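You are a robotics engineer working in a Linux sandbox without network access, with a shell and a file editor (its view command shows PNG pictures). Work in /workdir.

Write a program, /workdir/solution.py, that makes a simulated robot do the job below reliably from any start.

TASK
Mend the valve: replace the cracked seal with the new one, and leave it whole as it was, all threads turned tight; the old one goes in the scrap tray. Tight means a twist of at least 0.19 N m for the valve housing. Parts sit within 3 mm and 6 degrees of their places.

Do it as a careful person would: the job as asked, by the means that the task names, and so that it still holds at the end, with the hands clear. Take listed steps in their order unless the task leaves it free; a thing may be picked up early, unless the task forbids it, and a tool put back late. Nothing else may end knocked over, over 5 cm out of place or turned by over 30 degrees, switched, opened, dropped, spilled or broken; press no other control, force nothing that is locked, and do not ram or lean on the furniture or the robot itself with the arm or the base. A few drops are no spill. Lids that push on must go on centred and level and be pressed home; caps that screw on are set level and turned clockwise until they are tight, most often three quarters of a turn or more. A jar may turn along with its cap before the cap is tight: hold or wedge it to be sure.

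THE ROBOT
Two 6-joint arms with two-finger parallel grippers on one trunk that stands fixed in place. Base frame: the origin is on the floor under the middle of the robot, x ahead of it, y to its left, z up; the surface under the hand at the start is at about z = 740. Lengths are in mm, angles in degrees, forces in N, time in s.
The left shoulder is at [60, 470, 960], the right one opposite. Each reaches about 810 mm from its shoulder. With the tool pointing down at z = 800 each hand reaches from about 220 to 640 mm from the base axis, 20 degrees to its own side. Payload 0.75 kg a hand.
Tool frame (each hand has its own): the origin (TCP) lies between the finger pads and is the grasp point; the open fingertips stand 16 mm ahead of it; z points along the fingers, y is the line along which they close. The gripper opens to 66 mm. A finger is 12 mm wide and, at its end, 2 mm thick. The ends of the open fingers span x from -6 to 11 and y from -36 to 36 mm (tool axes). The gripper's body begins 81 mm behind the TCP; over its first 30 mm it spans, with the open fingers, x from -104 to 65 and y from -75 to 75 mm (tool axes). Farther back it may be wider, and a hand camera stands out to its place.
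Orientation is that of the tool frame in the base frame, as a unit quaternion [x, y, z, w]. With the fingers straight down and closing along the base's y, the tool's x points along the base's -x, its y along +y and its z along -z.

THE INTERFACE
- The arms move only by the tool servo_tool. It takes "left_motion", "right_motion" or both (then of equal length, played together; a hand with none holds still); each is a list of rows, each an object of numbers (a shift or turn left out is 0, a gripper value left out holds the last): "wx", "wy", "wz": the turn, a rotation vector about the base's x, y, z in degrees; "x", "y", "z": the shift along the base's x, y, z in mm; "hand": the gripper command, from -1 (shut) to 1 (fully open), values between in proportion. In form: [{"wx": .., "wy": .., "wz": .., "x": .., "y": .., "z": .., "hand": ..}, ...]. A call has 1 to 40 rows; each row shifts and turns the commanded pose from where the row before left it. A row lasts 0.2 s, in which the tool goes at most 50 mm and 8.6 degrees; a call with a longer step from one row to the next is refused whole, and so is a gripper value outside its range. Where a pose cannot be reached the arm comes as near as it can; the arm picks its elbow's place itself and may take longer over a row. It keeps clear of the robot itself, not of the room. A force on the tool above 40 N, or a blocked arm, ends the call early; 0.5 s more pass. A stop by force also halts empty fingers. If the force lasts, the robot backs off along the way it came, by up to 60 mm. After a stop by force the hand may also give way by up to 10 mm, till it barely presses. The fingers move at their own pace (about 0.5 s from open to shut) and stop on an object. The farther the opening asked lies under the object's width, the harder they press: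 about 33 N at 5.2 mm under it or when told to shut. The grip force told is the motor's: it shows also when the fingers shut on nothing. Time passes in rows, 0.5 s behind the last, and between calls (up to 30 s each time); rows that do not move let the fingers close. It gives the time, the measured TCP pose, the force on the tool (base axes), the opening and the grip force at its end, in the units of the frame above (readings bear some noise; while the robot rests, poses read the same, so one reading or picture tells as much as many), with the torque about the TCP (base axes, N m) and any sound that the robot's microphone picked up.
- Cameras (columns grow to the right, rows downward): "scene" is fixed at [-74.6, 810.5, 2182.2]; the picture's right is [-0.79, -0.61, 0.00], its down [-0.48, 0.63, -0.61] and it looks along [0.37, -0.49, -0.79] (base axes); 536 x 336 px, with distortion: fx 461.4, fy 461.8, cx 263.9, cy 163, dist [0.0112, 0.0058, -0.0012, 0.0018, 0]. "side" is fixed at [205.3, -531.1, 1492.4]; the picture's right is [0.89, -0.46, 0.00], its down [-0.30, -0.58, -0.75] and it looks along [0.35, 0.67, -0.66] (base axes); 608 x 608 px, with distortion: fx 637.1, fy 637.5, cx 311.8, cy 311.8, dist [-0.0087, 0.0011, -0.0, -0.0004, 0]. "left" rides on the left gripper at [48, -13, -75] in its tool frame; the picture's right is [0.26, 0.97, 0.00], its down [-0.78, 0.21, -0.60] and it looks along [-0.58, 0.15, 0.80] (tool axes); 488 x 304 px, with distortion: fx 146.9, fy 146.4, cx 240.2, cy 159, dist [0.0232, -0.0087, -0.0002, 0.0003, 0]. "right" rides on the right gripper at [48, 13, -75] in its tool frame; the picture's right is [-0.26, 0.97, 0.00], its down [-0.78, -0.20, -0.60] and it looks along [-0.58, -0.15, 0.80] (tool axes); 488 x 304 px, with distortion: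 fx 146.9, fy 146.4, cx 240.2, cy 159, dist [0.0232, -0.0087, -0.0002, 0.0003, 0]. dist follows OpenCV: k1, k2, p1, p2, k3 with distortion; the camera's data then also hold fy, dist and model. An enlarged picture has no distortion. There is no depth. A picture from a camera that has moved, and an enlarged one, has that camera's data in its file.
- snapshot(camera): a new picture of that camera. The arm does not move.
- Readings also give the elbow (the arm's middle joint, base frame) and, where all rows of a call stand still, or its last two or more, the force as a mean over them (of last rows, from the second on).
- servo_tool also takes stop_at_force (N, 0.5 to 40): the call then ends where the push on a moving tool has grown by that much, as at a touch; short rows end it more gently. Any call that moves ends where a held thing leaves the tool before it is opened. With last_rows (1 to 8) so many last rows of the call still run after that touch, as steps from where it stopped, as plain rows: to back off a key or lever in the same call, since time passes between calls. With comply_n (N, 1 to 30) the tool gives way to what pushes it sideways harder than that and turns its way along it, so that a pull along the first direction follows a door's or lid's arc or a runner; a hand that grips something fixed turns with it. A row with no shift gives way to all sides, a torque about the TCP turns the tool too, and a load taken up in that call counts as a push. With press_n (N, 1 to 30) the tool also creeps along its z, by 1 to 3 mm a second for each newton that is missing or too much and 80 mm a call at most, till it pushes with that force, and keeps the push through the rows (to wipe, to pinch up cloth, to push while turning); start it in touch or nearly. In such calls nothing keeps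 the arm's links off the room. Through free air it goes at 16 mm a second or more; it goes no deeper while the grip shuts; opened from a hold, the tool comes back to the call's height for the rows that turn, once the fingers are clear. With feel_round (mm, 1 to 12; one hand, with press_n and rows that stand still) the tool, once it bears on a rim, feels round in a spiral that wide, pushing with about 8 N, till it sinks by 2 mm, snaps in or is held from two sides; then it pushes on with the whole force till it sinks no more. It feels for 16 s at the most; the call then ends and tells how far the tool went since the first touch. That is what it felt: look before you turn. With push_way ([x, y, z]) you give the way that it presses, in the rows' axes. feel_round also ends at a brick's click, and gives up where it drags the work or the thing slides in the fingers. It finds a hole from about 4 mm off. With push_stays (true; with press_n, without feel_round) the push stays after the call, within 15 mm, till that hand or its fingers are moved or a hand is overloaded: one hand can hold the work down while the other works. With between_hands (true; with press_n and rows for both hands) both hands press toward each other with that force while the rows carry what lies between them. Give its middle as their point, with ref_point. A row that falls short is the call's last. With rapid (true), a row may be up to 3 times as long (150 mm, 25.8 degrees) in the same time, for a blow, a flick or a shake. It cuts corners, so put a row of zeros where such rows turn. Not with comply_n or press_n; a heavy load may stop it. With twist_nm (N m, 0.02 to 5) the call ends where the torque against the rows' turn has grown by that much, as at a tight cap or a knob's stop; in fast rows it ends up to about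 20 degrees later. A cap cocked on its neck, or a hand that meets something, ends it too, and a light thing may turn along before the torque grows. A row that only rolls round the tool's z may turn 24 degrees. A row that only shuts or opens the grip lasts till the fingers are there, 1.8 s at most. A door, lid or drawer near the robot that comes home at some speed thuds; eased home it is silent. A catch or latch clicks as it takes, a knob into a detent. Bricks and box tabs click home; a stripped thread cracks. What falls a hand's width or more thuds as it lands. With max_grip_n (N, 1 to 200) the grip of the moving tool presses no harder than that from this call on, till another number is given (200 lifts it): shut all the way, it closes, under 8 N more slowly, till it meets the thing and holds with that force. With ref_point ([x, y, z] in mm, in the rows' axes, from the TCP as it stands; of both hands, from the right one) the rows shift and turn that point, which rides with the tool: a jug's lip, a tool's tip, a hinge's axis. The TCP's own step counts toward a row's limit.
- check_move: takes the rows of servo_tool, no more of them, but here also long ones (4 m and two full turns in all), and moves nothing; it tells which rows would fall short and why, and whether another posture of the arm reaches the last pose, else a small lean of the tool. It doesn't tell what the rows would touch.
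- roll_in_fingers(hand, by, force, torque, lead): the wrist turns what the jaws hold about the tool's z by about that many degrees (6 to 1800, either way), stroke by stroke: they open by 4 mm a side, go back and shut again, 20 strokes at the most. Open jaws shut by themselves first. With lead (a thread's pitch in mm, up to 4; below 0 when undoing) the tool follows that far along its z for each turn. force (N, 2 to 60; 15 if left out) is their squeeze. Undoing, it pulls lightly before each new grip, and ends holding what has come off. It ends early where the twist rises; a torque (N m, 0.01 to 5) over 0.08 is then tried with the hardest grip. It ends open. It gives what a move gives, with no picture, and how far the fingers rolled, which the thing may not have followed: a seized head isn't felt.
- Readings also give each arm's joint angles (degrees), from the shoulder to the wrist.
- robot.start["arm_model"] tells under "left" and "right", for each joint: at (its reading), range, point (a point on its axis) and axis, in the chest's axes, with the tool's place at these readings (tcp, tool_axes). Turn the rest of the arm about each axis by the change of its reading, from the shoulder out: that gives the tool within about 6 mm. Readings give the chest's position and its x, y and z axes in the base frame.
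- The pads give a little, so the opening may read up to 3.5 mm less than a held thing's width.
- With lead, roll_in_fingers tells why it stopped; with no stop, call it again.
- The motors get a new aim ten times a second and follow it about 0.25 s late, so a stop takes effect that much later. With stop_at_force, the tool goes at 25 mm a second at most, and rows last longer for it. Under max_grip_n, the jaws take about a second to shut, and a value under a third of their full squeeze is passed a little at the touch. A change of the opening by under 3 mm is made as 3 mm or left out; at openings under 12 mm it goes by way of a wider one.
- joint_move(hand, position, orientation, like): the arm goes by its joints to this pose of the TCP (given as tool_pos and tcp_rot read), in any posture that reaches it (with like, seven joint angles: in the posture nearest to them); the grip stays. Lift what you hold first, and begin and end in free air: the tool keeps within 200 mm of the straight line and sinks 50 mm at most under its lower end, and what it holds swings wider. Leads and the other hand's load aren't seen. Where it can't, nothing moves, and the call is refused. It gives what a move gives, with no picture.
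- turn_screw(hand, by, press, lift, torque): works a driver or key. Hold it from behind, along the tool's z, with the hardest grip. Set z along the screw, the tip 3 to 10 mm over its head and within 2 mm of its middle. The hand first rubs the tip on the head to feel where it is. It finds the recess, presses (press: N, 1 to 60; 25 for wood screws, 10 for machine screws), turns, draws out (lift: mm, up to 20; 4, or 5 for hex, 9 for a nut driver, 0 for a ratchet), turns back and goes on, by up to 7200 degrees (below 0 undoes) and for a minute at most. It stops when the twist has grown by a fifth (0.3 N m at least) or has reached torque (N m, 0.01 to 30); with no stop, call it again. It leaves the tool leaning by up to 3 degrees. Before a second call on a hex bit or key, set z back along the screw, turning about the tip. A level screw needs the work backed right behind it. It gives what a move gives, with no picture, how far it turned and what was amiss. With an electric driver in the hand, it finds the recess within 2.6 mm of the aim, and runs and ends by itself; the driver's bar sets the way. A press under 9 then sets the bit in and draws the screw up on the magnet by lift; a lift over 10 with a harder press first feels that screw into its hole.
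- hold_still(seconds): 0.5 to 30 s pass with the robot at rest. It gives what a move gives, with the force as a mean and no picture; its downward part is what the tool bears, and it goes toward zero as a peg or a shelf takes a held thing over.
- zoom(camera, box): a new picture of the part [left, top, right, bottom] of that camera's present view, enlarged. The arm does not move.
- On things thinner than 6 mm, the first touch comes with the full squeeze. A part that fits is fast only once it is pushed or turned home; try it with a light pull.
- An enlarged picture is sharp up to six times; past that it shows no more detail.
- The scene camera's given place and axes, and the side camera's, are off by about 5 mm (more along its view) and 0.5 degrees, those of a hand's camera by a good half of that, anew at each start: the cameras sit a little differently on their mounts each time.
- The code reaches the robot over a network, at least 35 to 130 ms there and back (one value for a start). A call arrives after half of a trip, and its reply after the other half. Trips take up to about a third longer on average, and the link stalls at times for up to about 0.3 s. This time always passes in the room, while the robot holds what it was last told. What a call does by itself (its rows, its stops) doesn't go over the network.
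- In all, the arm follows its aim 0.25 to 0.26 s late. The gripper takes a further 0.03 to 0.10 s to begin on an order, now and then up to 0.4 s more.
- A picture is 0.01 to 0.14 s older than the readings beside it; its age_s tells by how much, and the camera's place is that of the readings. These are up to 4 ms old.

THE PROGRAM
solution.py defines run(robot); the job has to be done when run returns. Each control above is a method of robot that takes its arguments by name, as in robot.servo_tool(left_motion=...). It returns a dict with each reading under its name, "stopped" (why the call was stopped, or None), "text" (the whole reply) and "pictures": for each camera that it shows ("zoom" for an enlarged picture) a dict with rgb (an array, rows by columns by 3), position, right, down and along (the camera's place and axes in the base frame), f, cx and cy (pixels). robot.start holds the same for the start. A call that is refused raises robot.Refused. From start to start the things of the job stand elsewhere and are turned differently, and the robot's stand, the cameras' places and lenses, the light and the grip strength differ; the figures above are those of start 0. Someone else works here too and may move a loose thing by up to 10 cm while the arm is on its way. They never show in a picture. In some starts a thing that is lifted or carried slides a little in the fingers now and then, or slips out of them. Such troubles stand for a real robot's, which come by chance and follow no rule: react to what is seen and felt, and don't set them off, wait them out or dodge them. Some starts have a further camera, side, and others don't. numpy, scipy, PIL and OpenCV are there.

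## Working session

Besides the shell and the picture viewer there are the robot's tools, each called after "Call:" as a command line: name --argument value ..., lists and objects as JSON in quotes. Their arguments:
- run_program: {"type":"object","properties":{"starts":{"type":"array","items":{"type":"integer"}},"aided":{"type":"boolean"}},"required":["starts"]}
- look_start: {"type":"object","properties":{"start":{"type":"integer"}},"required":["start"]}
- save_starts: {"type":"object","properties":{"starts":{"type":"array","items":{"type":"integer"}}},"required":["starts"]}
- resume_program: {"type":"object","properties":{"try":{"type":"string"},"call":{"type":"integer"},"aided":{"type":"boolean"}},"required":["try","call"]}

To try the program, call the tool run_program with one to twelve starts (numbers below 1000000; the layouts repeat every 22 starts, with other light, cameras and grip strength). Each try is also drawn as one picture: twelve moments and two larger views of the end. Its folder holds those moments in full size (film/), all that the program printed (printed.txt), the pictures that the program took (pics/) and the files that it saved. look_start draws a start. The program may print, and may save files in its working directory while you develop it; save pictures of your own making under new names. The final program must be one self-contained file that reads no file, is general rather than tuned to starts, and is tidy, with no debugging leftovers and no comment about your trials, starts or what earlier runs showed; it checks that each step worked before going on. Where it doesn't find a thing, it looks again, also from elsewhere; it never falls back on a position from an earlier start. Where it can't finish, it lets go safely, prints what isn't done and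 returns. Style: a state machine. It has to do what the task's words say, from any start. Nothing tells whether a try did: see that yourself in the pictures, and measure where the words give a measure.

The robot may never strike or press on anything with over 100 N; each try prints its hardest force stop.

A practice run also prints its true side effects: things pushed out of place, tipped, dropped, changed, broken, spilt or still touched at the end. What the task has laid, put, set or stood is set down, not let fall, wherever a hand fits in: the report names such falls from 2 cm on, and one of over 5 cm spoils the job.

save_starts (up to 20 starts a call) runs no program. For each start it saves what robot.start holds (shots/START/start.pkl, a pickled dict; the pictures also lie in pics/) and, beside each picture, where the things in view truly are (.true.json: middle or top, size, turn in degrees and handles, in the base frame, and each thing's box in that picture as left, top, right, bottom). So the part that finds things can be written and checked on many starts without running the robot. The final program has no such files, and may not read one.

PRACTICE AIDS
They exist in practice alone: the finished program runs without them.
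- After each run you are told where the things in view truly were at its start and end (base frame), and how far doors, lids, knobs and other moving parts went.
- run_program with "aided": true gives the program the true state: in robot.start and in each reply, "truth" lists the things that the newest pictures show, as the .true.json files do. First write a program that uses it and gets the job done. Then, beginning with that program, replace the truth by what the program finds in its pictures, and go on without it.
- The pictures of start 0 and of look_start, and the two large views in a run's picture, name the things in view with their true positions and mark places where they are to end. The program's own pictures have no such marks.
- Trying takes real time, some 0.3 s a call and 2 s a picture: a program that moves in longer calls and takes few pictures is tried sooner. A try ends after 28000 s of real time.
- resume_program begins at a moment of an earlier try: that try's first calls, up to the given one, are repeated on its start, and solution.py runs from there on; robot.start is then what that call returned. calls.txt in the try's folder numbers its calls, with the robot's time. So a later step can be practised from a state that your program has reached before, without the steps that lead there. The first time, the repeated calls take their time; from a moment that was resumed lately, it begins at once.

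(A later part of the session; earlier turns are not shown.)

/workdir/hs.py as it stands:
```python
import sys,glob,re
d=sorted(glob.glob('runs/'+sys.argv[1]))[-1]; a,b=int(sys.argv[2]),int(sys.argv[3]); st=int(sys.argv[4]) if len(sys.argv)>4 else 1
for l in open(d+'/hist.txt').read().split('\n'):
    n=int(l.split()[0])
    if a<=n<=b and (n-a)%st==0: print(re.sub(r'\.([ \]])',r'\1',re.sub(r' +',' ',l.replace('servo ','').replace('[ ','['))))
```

```bash
cd /workdir && for s in 2 4 6 7 9 12 14 15 18 19 21; do echo "=== $s"; awk '/== fit_lid/{p=1} /== scrap/{p=0} p' runs/079_start$s/full.txt | grep -E "snap|shove|gauge|close|==|l funnel" | cut -c1-120; done; python3 hs.py 079_start7 494 531 | cut -c1-70
```

```text
=== 2
== fit_lid call 400 t 824.7
   close lid at [-1.5  0.7  8.4] -> [-0.9  0.6  8.7] w 55.9 F [ 1.7  0.1 -2.2] [-0.9  0.2  1.1]
   ! call 438 servo_tool ['heard: snap']  
   shove 24 calls, short 3.4 F [-0.4  0.  -2.6] work moved [0. 0. 0.]
   gauge lid True 96.5 err [4.2 1.  0.5] tilt 0.0/0
== fit_funnel call 456 t 908.0
   #61 l funnel 0.94 n236 [ 0.7  0.3  0.  -0.1 -0.4] err [1.6 0.8 0. ] tilt 0.4/0
   #62 l funnel 0.93 n306 [-0.2  0.3  0.2  0.  -0.2] err [1.2 1.1 0.2] tilt 0.2/0
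   close funnel at [-1.7  0.  22.7] -> [-1.6 -0.  23.1] w 35.1 F [-6.4  0.7 -2.8] [-4.6 -1.9 -0.5]
   #63 l funnel 0.79 n196 [-0.4  0.1  1.   0.   0.7] err [3.7 0.9 0.8] tilt 0.6/0
   shove 28 calls, short -0.2 F [-4.9  1.9 -2.4] work moved [0. 0. 0.]
   gauge funnel True 97.2 err [4.2 1.  0.2] tilt 0.0/0
=== 4
== fit_lid call 387 t 807.4
   close lid at [-1.3 -0.3  7.7] -> [ 0.  -0.5  8. ] w 57.4 F [-4.5 -1.8 -3.2] [-2.8 -2.4 -0.3]
   shove 14 calls, short 5.2 F [-5.   1.6  0.9] work moved [0. 0. 0.]
   shove 30 calls, short 1.1 F [-0.7 -1.5  2.2] work moved [0. 0. 0.]
   gauge lid True 96.6 err [ 1.3  1.6 -0.4] tilt 0.0/0
== fit_funnel call 459 t 904.8
   #61 l funnel 0.86 n209 [ 0.1  0.1 -0.1 -0.2 -0.5] err [-6.7 -0.7 -0.1] tilt 0.5/0
   #62 l funnel 0.86 n272 [ 0.3  0.1  0.2 -0.  -0.3] err [-6.7 -0.5  0.2] tilt 0.3/0
   close funnel at [ 1.  -0.4 22.9] -> [ 1.4 -0.2 23.2] w 33.7 F [-2.3 -1.2 -1.4] [-1.8 -1.1 -0.2]
   #63 l funnel 0.83 n193 [-0.8 -0.4  1.   0.1  0.3] err [1.8 2.5 0.5] tilt 0.6/0
   ! call 506 servo_tool ['heard: snap']  
   shove 39 calls, short 2.5 F [ 1.1 -1.5 -0.4] work moved [0. 0. 0.]
   gauge funnel True 96.1 err [2.3 1.6 0.1] tilt 0.0/0
=== 6
== fit_lid call 409 t 851.8
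   close lid at [ 0.2 -0.   8.6] -> [0.4 0.8 8.9] w 57.4 F [-0.8 -1.8 -2.2] [-0.9 -1.3 -0.2]
   ! call 440 servo_tool ['heard: snap']  
   shove 24 calls, short 2.0 F [-1.6  0.4 -0.9] work moved [0. 0. 0.]
   gauge lid True 96.6 err [2.8 0.4 0.6] tilt 0.0/0
== fit_funnel call 461 t 931.8
   #62 l funnel 1.00 n242 [ 0.5  0.3  0.1 -0.2 -0.2] err [0.9 0.1 0.1] tilt 0.3/0
   #63 l funnel 0.99 n311 [-0.5  0.3  0.2  0.  -0.1] err [0.2 0.5 0.2] tilt 0.1/0
   close funnel at [-0.8  0.6 23.6] -> [-0.2  0.1 24.2] w 33.0 F [-6.6 -1.  -1.8] [-2.1 -1.7 -0.9]
   #64 l funnel 0.89 n203 [-0.7 -0.6  3.6 -0.9  0.6] err [2.7 1.1 0.4] tilt 1.0/1
   ! call 497 servo_tool ['heard: snap']  
   shove 32 calls, short 0.4 F [ 0.2 -0.8  0.5] work moved [0. 0. 0.]
   gauge funnel True 96.5 err [3.8 0.4 0.5] tilt 0.0/0
=== 7
== fit_lid call 427 t 891.7
   close lid at [1.  0.  7.3] -> [1.1 0.3 7.5] w 57.5 F [ 4.3  1.  -2.4] [-0.4 -0.2  0.1]
   ! call 469 servo_tool ['heard: snap']  
   shove 25 calls, short 4.2 F [19.6 -9.   1.6] work moved [0. 0. 0.]
   gauge lid True 96.8 err [ 8.5 -1.1  0.8] tilt 0.0/0
== fit_funnel call 478 t 976.9
   #61 l funnel 0.66 n151 [-1.7 -2.5  0.6 -0.6  0.3] err [ 6.2 -2.8  0.6] tilt 0.6/0
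   #62 l funnel 0.70 n213 [ 0.   0.2 -0.1 -0.2 -0.3] err [ 6.4 -2.4 -0.1] tilt 0.4/0
   close funnel at [-0.3  0.1 22.6] -> [ 0.5  0.5 22.9] w 32.8 F [-2.8 -0.5 -3.7] [-0.3  1.  -1. ]
   #63 l funnel 0.72 n128 [ 0.4 -0.7  4.2 -0.7 -0.9] err [ 8.4 -1.5  1. ] tilt 1.1/2
   shove 30 calls, short -0.8 F [-8.1  2.9 -2.2] work moved [0. 0. 0.]
   gauge funnel False 865.0 err [1309.5 -661.1  870. ] tilt 0.0/77
== recover call 531 t 1057.3
== find_lost call 537 t 1067.5
   gauge funnel False 865.0 err [1309.5 -661.1  870. ] tilt 0.0/77
   gauge funnel False 865.0 err [1309.5 -661.1  870. ] tilt 0.0/77
   #68 l funnel 0.16 n8 [ 110.7 -380.3 -124.2   -0.3    0.3] err [ 1420.3 -1041.3   745.8] tilt 0.4/77
   #69 l funnel 0.11 n10 [ 109.2 -384.4 -121.2   -2.1   -1.8] err [ 1418.1 -1044.8   748.8] tilt 2.8/77
   #70 l funnel 0.13 n14 [ 108.1 -385.9 -132.4   -0.7   -3.6] err [ 1416.4 -1046.8   737.6] tilt 3.7/77
== recover call 566 t 1117.5
== recover call 568 t 1120.0
== recover call 569 t 1121.3
== recover call 570 t 1122.6
=== 9
== fit_lid call 392 t 815.5
   close lid at [1.6 0.4 8.7] -> [1.4 0.4 8.7] w 56.3 F [ 3.8  1.8 -0.3] [5.8 1.8 0.6]
   shove 14 calls, short 5.0 F [14.7 -2.8  5.6] work moved [0. 0. 0.]
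   shove 22 calls, short 25.3 F [14.7 -2.6  7. ] work moved [0. 0. 0.]
   gauge lid True 97.1 err [-0.2 -0.4  0.1] tilt 0.0/0
== fit_funnel call 457 t 902.9
   #61 l funnel 1.00 n242 [ 0.8  0.7  0.2 -0.  -0.1] err [-0.9 -1.5  0.2] tilt 0.1/0
   #62 l funnel 0.97 n305 [-0.1  0.2  0.1 -0.  -0.1] err [-1.1 -1.3  0.1] tilt 0.1/0
   close funnel at [-0.5 -0.1 22.5] -> [-0.2  0.1 22.6] w 33.6 F [ 2.8  1.4 -3. ] [ 3.4  1.4 -0.4]
   #63 l funnel 0.92 n207 [-0.3  0.2  0.6  0.3  0.6] err [-0.6 -1.   0.5] tilt 0.7/0
   shove 25 calls, short 0.2 F [ 5.4 -2.3  2.5] work moved [0. 0. 0.]
   gauge funnel True 97.1 err [-0.2 -0.4  0.1] tilt 0.0/0
=== 12
== fit_lid call 404 t 866.7
   close lid at [1.2 0.5 8.4] -> [1.5 0.7 8.7] w 57.6 F [-5.  -1.6 -2.3] [-1.9  0.   0.8]
   ! call 444 servo_tool ['heard: snap']  
   shove 28 calls, short 1.6 F [ 3.   0.4 -4.3] work moved [0. 0. 0.]
   gauge lid True 96.4 err [ 6.  -0.3  0.4] tilt 0.0/0
== fit_funnel call 458 t 950.2
   #61 l funnel 0.85 n205 [ 0.9  0.1 -0.2 -0.2 -0.5] err [ 7.1 -0.1 -0.2] tilt 0.5/0
   #62 l funnel 0.87 n274 [ 0.1 -0.   0.3 -0.1 -0.3] err [ 7.  -0.1  0.3] tilt 0.3/0
   close funnel at [ 0.2 -0.2 23.1] -> [ 0.4 -0.1 23.2] w 33.6 F [ 2.8  0.3 -1.1] [ 2.9 -0.3  0.2]
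   #63 l funnel 0.83 n190 [-0.8  0.1  0.7  0.2  0.4] err [ 4.8 -0.4  0.4] tilt 0.5/0
   shove 26 calls, short 0.3 F [17.2 -6.8  3.7] work moved [0. 0. 0.]
   gauge funnel True 96.9 err [ 6.  -1.3 -0.1] tilt 0.0/0
=== 14
== fit_lid call 428 t 911.4
   close lid at [ 1.2 -0.3  7.7] -> [ 0.7 -0.4  7.5] w 57.1 F [11.3  1.1 -2.6] [11.   1.9  0.2]
   ! call 462 servo_tool ['heard: snap']  
   shove 26 calls, short 1.5 F [10.8 -5.2  3.1] work moved [0. 0. 0.]
   gauge lid True 96.2 err [ 3.5 -2.1  0.2] tilt 0.0/0
== fit_funnel call 484 t 1000.5
   #63 l funnel 0.97 n238 [ 0.7  0.7  0.  -0.  -0.5] err [ 7.3 -0.5  0. ] tilt 0.5/0
   #64 l funnel 0.93 n292 [ 0.2 -0.1  0.  -0.1 -0.2] err [ 7.1 -0.6  0. ] tilt 0.2/0
   close funnel at [-1.   0.6 23.1] -> [-0.8  0.5 23.4] w 33.7 F [ 4.6  0.9 -2.4] [ 0.1  1.4 -0.5]
   #65 l funnel 0.77 n179 [-2.1 -2.3  3.1 -4.9  3.4] err [ 2.5 -1.8  1. ] tilt 5.8/5
   ! call 527 servo_tool ['heard: snap']  
   shove 32 calls, short 0.4 F [ 1.8 -0.7 -1.9] work moved [0. 0. 0.]
   gauge funnel True 96.8 err [ 4.5 -2.1  0.8] tilt 0.0/0
=== 15
== fit_lid call 386 t 834.5
   close lid at [-1.  -0.6  8.5] -> [-0.5 -0.5  8.7] w 57.1 F [-5.7 -0.4 -3.7] [ 0.   0.8 -1.1]
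   shove 7 calls, short -2.6 F [-2.2  0.9 -2.5] work moved [0. 0. 0.]
   ! call 432 servo_tool ['heard: snap']  
   shove 26 calls, short 2.0 F [2.7 0.4 0.2] work moved [0. 0. 0.]
   gauge lid True 96.1 err [11.3  2.1  0.1] tilt 0.0/0
== fit_funnel call 449 t 929.6
   #60 l funnel 0.91 n211 [-0.5 -0.8  0.5 -0.3  0.4] err [ 5.8 -0.8  0.5] tilt 0.5/0
   #61 l funnel 0.88 n266 [-0.3 -0.   0.2 -0.1  0.3] err [ 5.9 -0.6  0.2] tilt 0.3/0
   close funnel at [ 0.5 -0.2 21.9] -> [ 0.6 -0.4 22.1] w 33.4 F [ 5.3  1.5 -2.9] [ 2.8  1.  -0.2]
   #62 l funnel 0.81 n196 [-2.3  0.3  1.2  1.5  3.9] err [11.1  2.8  1. ] tilt 4.5/4
   shove 31 calls, short 0.2 F [-0.2  0.5 -0.8] work moved [0. 0. 0.]
   gauge funnel True 97.5 err [12.3  1.1  0.5] tilt 0.0/0
== recover call 501 t 1004.4
== fit_funnel call 507 t 1014.2
   gauge funnel True 98.2 err [12.3  1.1  1.2] tilt 0.0/0
   close funnel at [ 1.3 -0.6 23.1] -> [ 1.4 -0.5 23.1] w 32.9 F [10.4 -3.5  1.2] [10.9 -3.5  0.7]
   shove 20 calls, short 0.2 F [ 0.6 -0.2  0.8] work moved [0. 0. 0.]
   gauge funnel True 97.5 err [12.3  1.1  0.5] tilt 0.0/0
== recover call 538 t 1050.1
== fit_funnel call 544 t 1059.8
   gauge funnel True 98.1 err [12.3  1.1  1.1] tilt 0.0/0
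   close funnel at [ 0.5 -0.3 23.4] -> [ 0.7 -0.2 23.5] w 34.8 F [-6.4  1.5 -3.7] [ 3.8 -1.2  0.2]
   ! call 567 servo_tool ['heard: snap']  
   shove 18 calls, short -0.9 F [-0.3  0.1 -0.2] work moved [0. 0. 0.]
   gauge funnel True 96.5 err [10.3  2.1  0.5] tilt 0.0/0
=== 18
== fit_lid call 431 t 887.1
   close lid at [-0.6 -0.2  7.8] -> [-0.1 -0.3  8. ] w 57.4 F [-0.8 -1.2 -1.8] [-0.3 -0.6  0.5]
   shove 17 calls, short 3.8 F [ 1.6 -1.2  0.5] work moved [0. 0. 0.]
   shove 13 calls, short 6.4 F [ 0.5 -0.4 -1.8] work moved [0. 0. 0.]
TROUBLE fit_lid call 509 the lid has slipped out of the left hand ['push_to', 'logged_shove', 'shove']
== recover call 509 t 993.1
== find_lost call 515 t 1003.9
   gauge lid True 98.4 err [10.9  2.2  1.4] tilt 0.0/0
== fit_lid call 520 t 1008.0
   gauge lid True 98.6 err [10.9  2.2  1.6] tilt 0.0/0
   close lid at [-1.8  0.7  6.6] -> [-1.7  0.6  7.4] w 55.9 F [ 1.4 -0.9 -0.2] [-8.7  3.7 -0.6]
   ! call 532 servo_tool ['heard: snap']  
   shove 21 calls, short 3.8 F [-4.3  1.1  0.8] work moved [0. 0. 0.]
   gauge lid True 97.1 err [10.9  2.2  1.1] tilt 0.0/0
== fit_funnel call 551 t 1046.0
   #66 l funnel 0.82 n199 [ 0.9 -1.1 -0.5 -1.4 -1.3] err [12.7  3.1 -0.6] tilt 1.9/0
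   #67 l funnel 0.81 n252 [ 0.5 -0.4  0.1 -0.7 -1. ] err [12.4  3.4  0.1] tilt 1.2/0
   close funnel at [-0.3  0.2 23.9] -> [-0.   0.3 24. ] w 33.7 F [-0.9  1.   0.1] [ 0.3 -0.3  0.3]
   #68 l funnel 0.77 n177 [-0.8 -1.3  1.9 -2.9  1.5] err [10.3  2.5  1.1] tilt 3.4/3
   shove 34 calls, short 0.2 F [ 3.  -1.6  2.6] work moved [0. 0. 0.]
   gauge funnel True 97.6 err [10.9  2.2  0.6] tilt 0.0/0
== recover call 606 t 1122.8
== fit_funnel call 612 t 1132.2
   gauge funnel True 97.5 err [10.9  2.2  0.5] tilt 0.0/0
   close funnel at [-1.4  0.7 21.4] -> [-1.2  0.2 22.2] w 33.3 F [-10.2   3.3  -5.2] [-9.   4.   0.4]
   shove 22 calls, short 0.2 F [ 7.5 -1.7  4. ] work moved [0. 0. 0.]
   gauge funnel True 97.3 err [10.9  3.2  0.3] tilt 0.0/0
=== 19
== fit_lid call 405 t 849.8
   close lid at [1.7 0.3 8.2] -> [2.  0.3 8.4] w 56.8 F [-0.7  1.4 -1.5] [ 2.4 -0.1  0.4]
   ! call 444 servo_tool ['heard: snap']  
   shove 26 calls, short 2.3 F [-5.4  2.4 -2. ] work moved [0. 0. 0.]
   gauge lid True 95.9 err [-2.7 -3.1 -0.1] tilt 0.0/0
== fit_funnel call 462 t 937.0
   #62 l funnel 0.80 n196 [ 0.2  1.  -0.3 -0.7 -0.9] err [-7.1 -3.5 -0.3] tilt 1.1/0
   #63 l funnel 0.80 n253 [ 0.3 -0.2  0.2 -0.5 -0.8] err [-7.4 -3.4  0.2] tilt 0.9/0
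   close funnel at [ 0.  -0.3 22.3] -> [ 0.3 -0.2 22.5] w 34.2 F [-1.9 -0.2 -1.5] [-0.7 -0.8 -0.6]
   #64 l funnel 0.71 n165 [-0.5  0.8  1.1  0.4  0.4] err [-2.6 -2.6  0.7] tilt 0.5/0
   shove 32 calls, short -0.2 F [ 0.2  0.  -1.5] work moved [0. 0. 0.]
   gauge funnel True 96.6 err [-1.7 -3.1 -0.4] tilt 0.0/0
=== 21
== fit_lid call 399 t 833.1
   close lid at [0.2 0.4 9.2] -> [1.  0.5 9.5] w 57.0 F [-0.3 -0.6 -2.6] [-2.  -0.5 -0.4]
   ! call 436 servo_tool ['heard: snap']  
   shove 29 calls, short 0.7 F [ 9.3 -4.2  0.7] work moved [0. 0. 0.]
   gauge lid True 96.0 err [11.8  1.4 -0. ] tilt 0.0/0
== fit_funnel call 456 t 920.5
   #60 l funnel 0.83 n195 [ 0.2 -0.8 -0.   0.1 -0.4] err [12.3  2.1 -0. ] tilt 0.4/0
   #61 l funnel 0.84 n259 [-0.9  0.   0.4 -0.2  0.5] err [11.4  2.   0.4] tilt 0.5/0
   close funnel at [-0.8  0.1 22.8] -> [ 0.  -0.2 23.2] w 34.5 F [-6.6 -0.7 -2.9] [1.2 0.  0.1]
   #62 l funnel 0.76 n172 [ 1.1  1.   1.9  2.9 -1.2] err [11.2  1.   1.4] tilt 3.1/3
   ! call 505 servo_tool ['heard: snap']  
   shove 33 calls, short 0.2 F [-5.1  2.9 -4. ] work moved [0. 0. 0.]
   gauge funnel True 96.7 err [11.8  0.4  0.7] tilt 0.0/0
495 t1017.8 [572.8 260.2 172.2] F[4 -2 -1] w32.8 | [325.8 -270.8 228.8
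496 t1019.4 [571.7 261.7 168.5] F[-6 2 -4] w32.8 | [325.8 -270.8 228.8
497 t1020.9 [572 261.6 169 ] F[-4 3 -3] w32.8 | [325.8 -270.8 228.8] F
498 t1022.0 [571.9 261.4 169 ] F[11 -4 6] w32.8 | [325.8 -270.8 228.8]
499 t1023.1 [573.1 262.2 169 ] F[7 -3 6] w32.8 | [325.8 -270.8 228.8] 
500 t1024.2 [573 262.1 169 ] F[-8 4 2] w32.8 | [325.8 -270.8 228.8] F[
501 t1025.2 [572.6 262 168.9] F[1 -0 6] w32.8 | [325.8 -270.8 228.8] F
502 t1026.2 [572.3 262.1 168.8] F[1 1 7] w32.8 | [325.8 -270.8 228.8] 
503 t1027.3 [572.4 262 168.8] F[-10 5 4] w32.8 | [325.8 -270.8 228.8] 
504 t1028.3 [572.3 262.1 168.8] F[2 -0 9] w32.8 | [325.8 -270.8 228.8]
505 t1029.4 [571.4 261.7 168.1] F[19 -7 16] w32.8 | [325.8 -270.8 228.
506 t1030.4 [571.6 261.5 168.2] F[-17 8 4] w32.8 | [325.8 -270.8 228.8
507 t1031.6 [572.3 261.3 168.1] F[-3 0 11] w32.8 | [325.8 -270.8 228.8
508 t1032.6 [572.6 261.1 168 ] F[-1 2 12] w32.8 | [325.8 -270.8 228.8]
509 t1033.6 [571.9 261.3 167.9] F[4 -2 15] w32.8 | [325.8 -270.8 228.8
510 t1034.7 [571.8 261.3 167.9] F[0 -0 15] w32.8 | [325.8 -270.8 228.8
511 t1035.7 [571.9 261.2 167.9] F[6 -1 18] w32.8 | [325.8 -270.8 228.8
512 t1036.8 [571.9 261.4 167.9] F[-13 6 12] w32.8 | [325.8 -270.8 228.
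513 t1037.8 [572.8 261.1 167.9] F[11 -4 22] w32.8 | [325.8 -270.8 228.
514 t1038.8 [572.9 260.7 167.8] F[-2 2 16] w32.5 | [325.8 -270.8 228.8
515 t1039.9 [572.2 261.1 167.7] F[-10 3 14] w32.5 | [325.8 -270.8 228.
516 t1040.9 [571.2 260.9 167.7] F[-6 0 18] w32.8 | [325.8 -270.8 228.8
517 t1041.9 [570 261.5 165.4] F[-9 1 17] w32.0 | [325.8 -270.8 228.8] 
518 t1043.0 [569.8 261.7 165.2] F[11 -8 20] w32.0 | [325.8 -270.8 228.
519 t1044.0 [570.2 261.5 165.3] F[-16 4 20] w32.0 | [325.8 -270.8 228.
520 t1045.1 [571.1 261.1 165.4] F[-25 8 18] w32.0 | [325.8 -270.8 228.
521 t1046.1 [571.2 260.9 165.4] F[-18 6 20] w32.0 | [325.8 -270.8 228.
522 t1047.4 [572.3 260.4 165.2] F[-15 4 21] w32.0 | [325.8 -270.8 228.
523 t1048.4 [572.3 260.4 165.2] F[-13 4 20] w32.0 | [325.8 -270.8 228.
524 t1049.4 [571.1 261.5 164 ] F[-12 2 21] w32.0 | [325.8 -270.8 228.8
525 t1050.5 [571.7 260.8 160.8] F[1 -4 22] w32.0 | [325.8 -270.9 228.8
526 t1051.5 [569.9 260.5 153.2] F[10 -7 13] w29.8 | [325.8 -270.8 228.
527 t1052.6 [569.7 260.3 153.2] F[-8 3 -2] w29.8 | [325.8 -270.8 228.8
528 t1054.4 [569.8 260.5 153.3] F[3 -1 0] w65.8 | [325.8 -270.8 228.8]
529 t1057.3 [571.7 260.5 201.3] F[17 -7 3] w65.8 | [325.8 -270.8 228.8
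```

```bash
cd /workdir && cat > an26.py <<'E'
import sys,glob,re,numpy as np
def hist(d):
    H={}
    for l in open(d+'/hist.txt').read().split('\n'):
        n=int(l.split()[0]); m=re.findall(r'\[([^\]]*)\]',l); w=re.findall(r'w([\d.]+)',l)
        H[n]=(np.array(m[0].split(),float),np.array(m[1].split(),float),float(w[0]))
    return H
if __name__=='__main__':
  run,state=sys.argv[1],sys.argv[2]
  for d in sorted(glob.glob('runs/%s_start*'%run)):
    if len(sys.argv)>3 and d.split('start')[-1] not in sys.argv[3].split(','): continue
    T=open(d+'/full.txt').read().split('\n'); H=hist(d)
    st=[(l.split()[1],int(l.split()[3])) for l in T if l.startswith('==')]
    snaps=[int(l.split()[2]) for l in T if 'snap' in l and '! call' in l]
    for (a,n),(b,m) in zip(st,st[1:]):
        if a!=state: continue
        ks=[k for k in range(n,m) if k in H]
        last=max([k for k in ks if H[k][2]<60] or [n])
        ks=[k for k in ks if last-42<k<=last and H[k][0][2]<H[last][0][2]+22]
        print(d[5:],n,' '.join('%.1f/%d%s'%(H[k][0][2]-H[ks[0]][0][2],H[k][1][2],'*' if k in snaps else '') for k in ks), 'w',H[ks[0]][2],H[ks[-1]][2])
E
python3 an26.py 079 fit_funnel; echo; python3 an26.py 079 fit_lid
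```

```text
079_start12 458 0.0/-3 0.2/-2 -4.1/-1 -4.0/0 22.4/-2 136.3/1 132.9/0 133.0/1 133.1/-2 133.3/1 133.3/0 131.3/2 130.9/4 131.1/-2 125.8/2 126.7/-1 122.9/5 122.9/-2 121.9/1 121.5/5 121.6/2 121.6/4 121.7/6 121.6/7 121.6/5 121.5/10 119.7/16 119.7/7 118.7/16 118.5/16 118.6/9 118.5/17 117.9/18 117.7/11 117.7/15 117.3/19 117.4/4 w 66.0 32.4
079_start14 484 0.0/0 26.3/-3 135.0/-1 133.1/1 133.2/-3 133.4/1 131.9/0 131.6/-1 131.0/-1 130.9/4 128.7/-2 127.7/-3 124.8/-1 124.5/-1 124.2/-1 124.0/2 124.1/2 124.1/2 124.0/2 123.8/11 123.9/8 123.8/5 123.8/7 123.7/10 123.4/16 121.0/14* 120.8/13 120.7/13 120.7/14 120.5/14 120.5/19 120.1/21 119.4/19 119.3/16 119.5/15 119.4/20 119.2/16 119.6/-2 w 33.7 32.0
079_start15 449 0.0/-3 0.2/0 26.4/0 135.9/-1 135.9/-2 135.9/0 136.1/1 133.9/3 134.1/-1 133.5/-2 132.3/2 129.1/0 129.7/0 128.9/-1 126.8/-3 124.8/0 125.0/6 124.8/-1 124.4/10 124.5/2 124.2/14 124.3/6 124.1/14 124.0/8 124.0/12 124.1/7 123.8/14 123.9/16 123.7/14 123.7/12 123.7/12 123.6/12 123.4/18 121.8/20 121.6/14 119.9/22 119.8/13 120.6/-1 w 66.0 32.2
079_start15 507 0.0/1 0.0/-2 -6.5/1 -6.6/1 -6.7/5 -8.6/8 -8.5/0 -8.6/0 -8.8/-1 -8.8/0 -9.1/5 -8.9/4 -8.9/7 -9.3/6 -9.5/9 -9.6/8 -9.6/8 -9.8/11 -9.8/12 -9.9/12 -9.8/11 -10.7/15 -11.6/21 -12.1/1 w 66.0 32.2
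079_start15 544 0.0/-2 -5.9/-4 -5.8/0 -5.8/10 -5.8/4 -5.8/7 -5.9/12 -5.9/14 -5.9/14 -5.8/6 -5.9/13 -5.9/12 -5.9/14 -5.9/14 -5.8/13 -5.8/13 -6.6/22 -6.3/12 -6.7/15 -11.8/14* -12.0/0 w 66.0 32.4
079_start18 551 0.0/-4 -2.6/-1 -2.4/-3 -2.3/-2 -2.3/-4 -2.4/1 -4.8/1 -4.9/0 -4.9/1 -5.6/2 -9.3/3 -11.4/3 -12.9/-2 -12.8/0 -14.5/8 -14.2/-3 -14.6/10 -14.5/7 -14.4/2 -14.8/12 -14.9/10 -14.9/9 -14.9/12 -15.2/15 -15.3/10 -15.5/9 -15.6/14 -15.7/15 -15.9/14 -17.3/19 -17.6/11 -18.4/19 -19.3/16 -19.2/15 -19.2/13 -19.2/18 -19.7/14 -19.7/3 w 33.7 32.2
079_start18 612 0.0/0 -0.4/3 0.0/-3 0.0/0 -8.3/-5 -7.5/0 -8.5/7 -8.2/2 -8.3/6 -8.4/6 -8.6/10 -8.6/6 -8.7/10 -8.8/13 -9.1/12 -9.3/16 -9.4/10 -9.5/13 -10.4/14 -10.6/18 -10.8/12 -10.8/12 -11.1/13 -11.2/11 -11.2/13 -11.4/22 -11.9/14 -11.8/4 w 65.9 32.2
079_start19 462 0.0/-1 -6.0/-2 -5.8/-1 18.4/-1 133.1/1 130.1/1 128.5/4 127.7/-2 127.5/4 125.1/4 124.3/0 124.4/1 122.9/4 121.1/-2 119.3/3 119.4/0 119.4/-2 119.3/-4 119.1/4 118.9/6 118.7/6 118.8/6 118.4/6 118.3/9 118.1/9 116.5/9 116.3/9 115.7/14 115.6/10 115.4/12 115.4/13 115.4/7 115.0/19 115.0/14 114.9/13 114.8/21 114.1/16 115.2/-2 w 66.0 32.0
079_start2 456 0.0/2 -4.2/2 -4.0/-2 -4.0/-1 -3.9/-1 -3.8/-2 -3.7/-2 -3.5/-4 -3.5/-2 -3.6/-1 -3.7/-2 -6.2/6 -7.0/0 -7.3/0 -7.4/5 -8.2/3 -9.4/4 -10.8/6 -12.4/3 -13.5/1 -13.7/1 -14.7/6 -14.8/5 -14.9/2 -14.9/2 -15.0/3 -15.3/15 -15.4/12 -15.4/8 -15.4/14 -15.5/14 -15.7/10 -15.9/17 -16.2/14 -17.0/17 -18.7/17 -19.7/12 -19.6/-2 w 35.1 33.5
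079_start21 456 0.0/-2 -1.4/-1 -3.5/1 -3.0/-4 -2.7/-3 -2.6/-2 -2.4/-2 -2.8/3 -5.2/1 -5.4/3 -7.2/2 -7.6/-1 -9.7/6 -9.7/-3 -11.7/2 -12.8/-3 -12.5/0 -13.9/2 -13.5/4 -13.6/0 -13.8/6 -13.9/9 -14.5/12 -14.7/10 -15.0/8 -15.4/16 -15.5/8 -15.6/16 -15.9/15 -16.1/14 -16.5/14 -16.6/17 -16.6/13 -17.9/12* -18.2/16 -18.2/16 -18.3/19 -18.3/13 -18.7/12 -17.9/-4 w 34.2 32.5
079_start4 459 0.0/1 -0.3/0 -0.1/-2 -1.5/-3 -3.3/6 -4.9/-3 -4.7/-1 -6.1/-1 -7.6/5 -9.6/-1 -10.2/0 -11.5/3 -12.0/3 -12.1/8 -12.3/6 -12.1/1 -12.2/4 -12.2/6 -12.4/10 -12.3/8 -12.8/19 -12.5/9 -12.6/9 -12.4/11 -12.7/11 -12.7/12 -12.8/20 -13.8/22* -13.7/13 -13.8/18 -13.8/16 -13.8/20 -13.8/21 -13.9/28 -13.9/25 -13.9/23 -14.0/25 -14.0/24 -14.0/27 -14.1/30 -14.1/33 -13.6/0 w 33.7 33.5
079_start6 461 0.0/-1 -5.8/-2 -5.7/-1 -5.5/-2 -5.6/0 -5.5/-2 -7.2/-1 -9.8/6 -11.2/-1 -12.2/3 -14.4/4 -15.9/6 -16.2/8 -16.2/7 -16.2/8 -16.3/13 -16.4/12 -16.4/10 -16.4/15 -16.6/16 -16.5/10 -17.6/17* -17.6/13 -17.6/12 -17.6/14 -17.7/12 -18.0/19 -18.2/18 -19.5/22 -19.7/14 -19.8/19 -20.1/23 -20.3/20 -20.4/20 -20.5/22 -20.6/21 -20.8/21 -20.8/0 w 33.0 32.1
079_start7 478 0.0/-3 0.2/0 -6.4/-4 -6.2/-1 21.7/-1 128.3/-1 124.6/-4 125.1/-3 125.1/6 125.1/6 125.1/2 125.0/6 124.9/7 124.9/4 124.9/9 124.2/16 124.3/4 124.2/11 124.1/12 124.0/15 124.0/15 124.0/18 124.0/12 124.0/22 123.9/16 123.8/14 123.8/18 121.5/17 121.3/20 121.4/20 121.5/18 121.5/20 121.3/21 121.3/20 120.1/21 116.9/22 109.3/13 109.3/-2 w 66.0 29.8
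079_start9 457 0.0/-3 0.1/0 26.2/-2 139.2/-1 135.9/-4 136.2/-2 136.3/0 136.3/-2 136.4/-1 136.4/-1 136.5/-1 136.5/-1 136.6/0 133.7/5 131.8/-3 130.2/-1 126.1/1 125.5/0 125.7/0 125.2/11 124.6/11 124.6/8 124.6/11 124.5/14 124.1/12 124.1/9 124.1/9 124.0/16 123.8/9 123.7/14 123.6/13 122.0/14 121.3/16 121.1/15 121.0/15 121.1/10 120.6/14 121.0/2 w 65.6 32.3

079_start12 404 0.0/-2 81.2/-2 79.8/4 79.7/-1 78.2/4 76.4/2 75.3/2 73.4/0 73.0/7 73.0/9 73.0/9 73.1/7 72.9/8 72.9/12 72.8/12 72.7/17 72.7/15 72.7/19 72.6/18 71.9/22* 71.9/24 71.9/20 71.9/20 71.2/25 71.3/19 70.5/27 70.4/25 70.3/24 70.3/22 70.4/-4 w 57.6 57.6
079_start14 428 0.0/-3 -0.2/0 23.0/-1 103.8/-4 103.4/1 100.8/0 97.4/-3 96.8/0 96.7/5 96.4/9 96.6/5 95.6/11* 95.7/7 95.5/17 95.5/17 95.5/16 95.5/19 95.6/15 95.5/22 95.5/19 95.5/25 95.4/24 95.4/29 95.2/25 95.2/26 95.1/26 95.1/30 93.7/29 93.6/27 93.7/3 w 66.0 57.1
079_start15 386 0.0/6 -1.7/-2 -11.0/-1 -12.3/-1 -13.0/4 -15.7/1 -16.2/5 -16.3/2 -17.3/3 -17.5/6 -17.6/10 -17.8/8 -18.2/14 -18.2/12 -18.1/16 -18.4/15* -19.2/13 -19.4/12 -19.4/12 -19.2/19 -19.2/17 -19.2/19 -19.4/12 -19.3/14 -19.3/15 -19.3/14 -19.3/20 -19.4/24 -19.8/0 w 56.9 56.7
079_start18 431 0.0/18 -0.9/24 -1.2/17 -1.4/25 -1.8/23 -2.4/24 -2.7/22 -2.9/0 -3.9/-2 -3.7/10 -3.6/4 -3.6/7 -3.6/14 -3.5/11 -3.8/21 -3.9/23 -4.0/24 -4.0/25 -4.1/24 -4.3/25 -4.4/25 -4.8/-2 -4.7/12 -4.7/12 -4.7/7 -4.7/11 -4.7/17 -4.8/11 -4.6/13 -4.7/18 -4.8/22 -5.1/22 -5.2/20 -5.3/23 -5.5/26 -5.6/18 -5.6/20 -6.6/24 -8.7/27 -10.5/25 -10.6/20 -10.6/21 w 56.6 55.5
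079_start18 520 0.0/0 -7.8/0 -7.0/-1 -8.0/9 -7.6/1 -7.6/2 -7.9/15 -8.0/17 -8.8/13* -8.8/6 -8.9/8 -8.9/9 -8.9/20 -8.9/22 -8.8/14 -8.9/23 -9.0/28 -8.9/26 -8.9/27 -8.9/22 -8.8/22 -9.0/29 -8.9/23 -9.2/1 w 65.9 55.9
079_start19 405 0.0/-2 0.2/0 26.5/-2 103.5/-2 103.6/-2 101.7/-2 99.6/4 97.0/1 96.9/0 96.6/-2 95.9/6 95.6/12 95.5/11 95.6/8 95.5/11 94.2/18* 94.2/18 94.2/21 94.1/23 94.1/18 94.1/17 94.0/19 93.9/25 93.9/26 93.7/26 93.7/29 93.7/28 93.7/28 93.6/30 94.2/-2 w 66.0 56.5
079_start2 400 0.0/-2 0.3/1 26.9/-2 102.6/-2 100.9/5 98.4/-1 97.2/8 97.2/9 97.2/7 97.2/6 97.2/9 97.2/15 97.1/16 96.2/19* 96.2/20 96.2/14 96.3/15 96.2/21 96.2/19 96.2/21 96.2/21 96.2/25 96.2/21 96.2/25 96.1/29 96.2/22 96.1/28 96.2/-3 w 65.9 55.9
079_start21 399 0.0/-4 0.1/1 -1.7/0 -3.5/1 -3.8/3 -6.6/4 -6.7/2 -7.2/2 -7.2/3 -7.0/7 -6.9/7 -6.9/8 -7.0/10 -7.9/15* -8.0/10 -7.9/13 -8.0/21 -7.9/16 -7.9/15 -8.7/25 -8.7/16 -8.8/20 -8.8/21 -9.2/27 -9.3/21 -9.4/24 -10.9/23 -10.9/21 -11.0/23 -11.4/1 w 57.0 56.8
079_start4 387 0.0/14 -2.9/14 -4.5/22 -4.7/22 -4.8/23 -4.8/25 -4.7/30 -4.8/29 -4.8/30 -4.8/32 -4.8/32 -4.8/30 -4.1/2 w 57.5 57.4
079_start6 409 0.0/-2 0.3/0 27.0/-2 103.1/-3 99.9/4 97.4/6 97.1/1 97.0/12 97.1/7 97.1/8 96.3/13* 96.2/15 96.2/13 96.2/10 96.3/9 96.3/14 96.2/14 96.0/25 95.8/27 94.9/26 94.9/21 94.8/23 94.9/16 94.9/22 94.8/23 94.8/24 94.7/24 94.9/-1 w 65.9 57.4
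079_start7 427 0.0/-1 -0.2/-2 0.0/-1 0.9/0 0.6/-2 -7.6/-2 -7.4/0 17.7/-5 96.0/-1 96.4/1 95.6/2 92.3/-1 90.9/0 89.2/6 89.2/0 89.2/6 89.1/4 89.0/8 89.0/10 89.0/10 88.9/15 88.9/15 89.0/13 89.0/14 89.0/19 88.9/18 88.9/19 88.9/22 88.0/17* 88.0/22 88.0/22 88.0/21 88.0/23 87.6/2 w 66.0 57.5
079_start9 392 0.0/-3 0.2/-1 0.4/-2 0.5/-4 0.4/1 -12.5/-2 -13.2/2 -12.9/3 -13.2/16 -13.8/10 -14.2/18 -14.1/12 -14.3/17 -14.5/17 -14.4/18 -14.4/18 -14.5/19 -14.6/18 -14.7/19 -14.7/6 -14.8/2 -15.3/4 -15.7/10 -15.5/6 -15.6/8 -15.8/16 -15.9/13 -16.4/13 -16.7/17 -16.4/19 -16.5/17 -16.9/16 -17.1/23 -17.2/24 -17.5/28 -17.7/29 -18.0/26 -18.1/28 -18.3/29 -18.4/23 -18.5/22 -18.3/7 w 56.3 55.7
```

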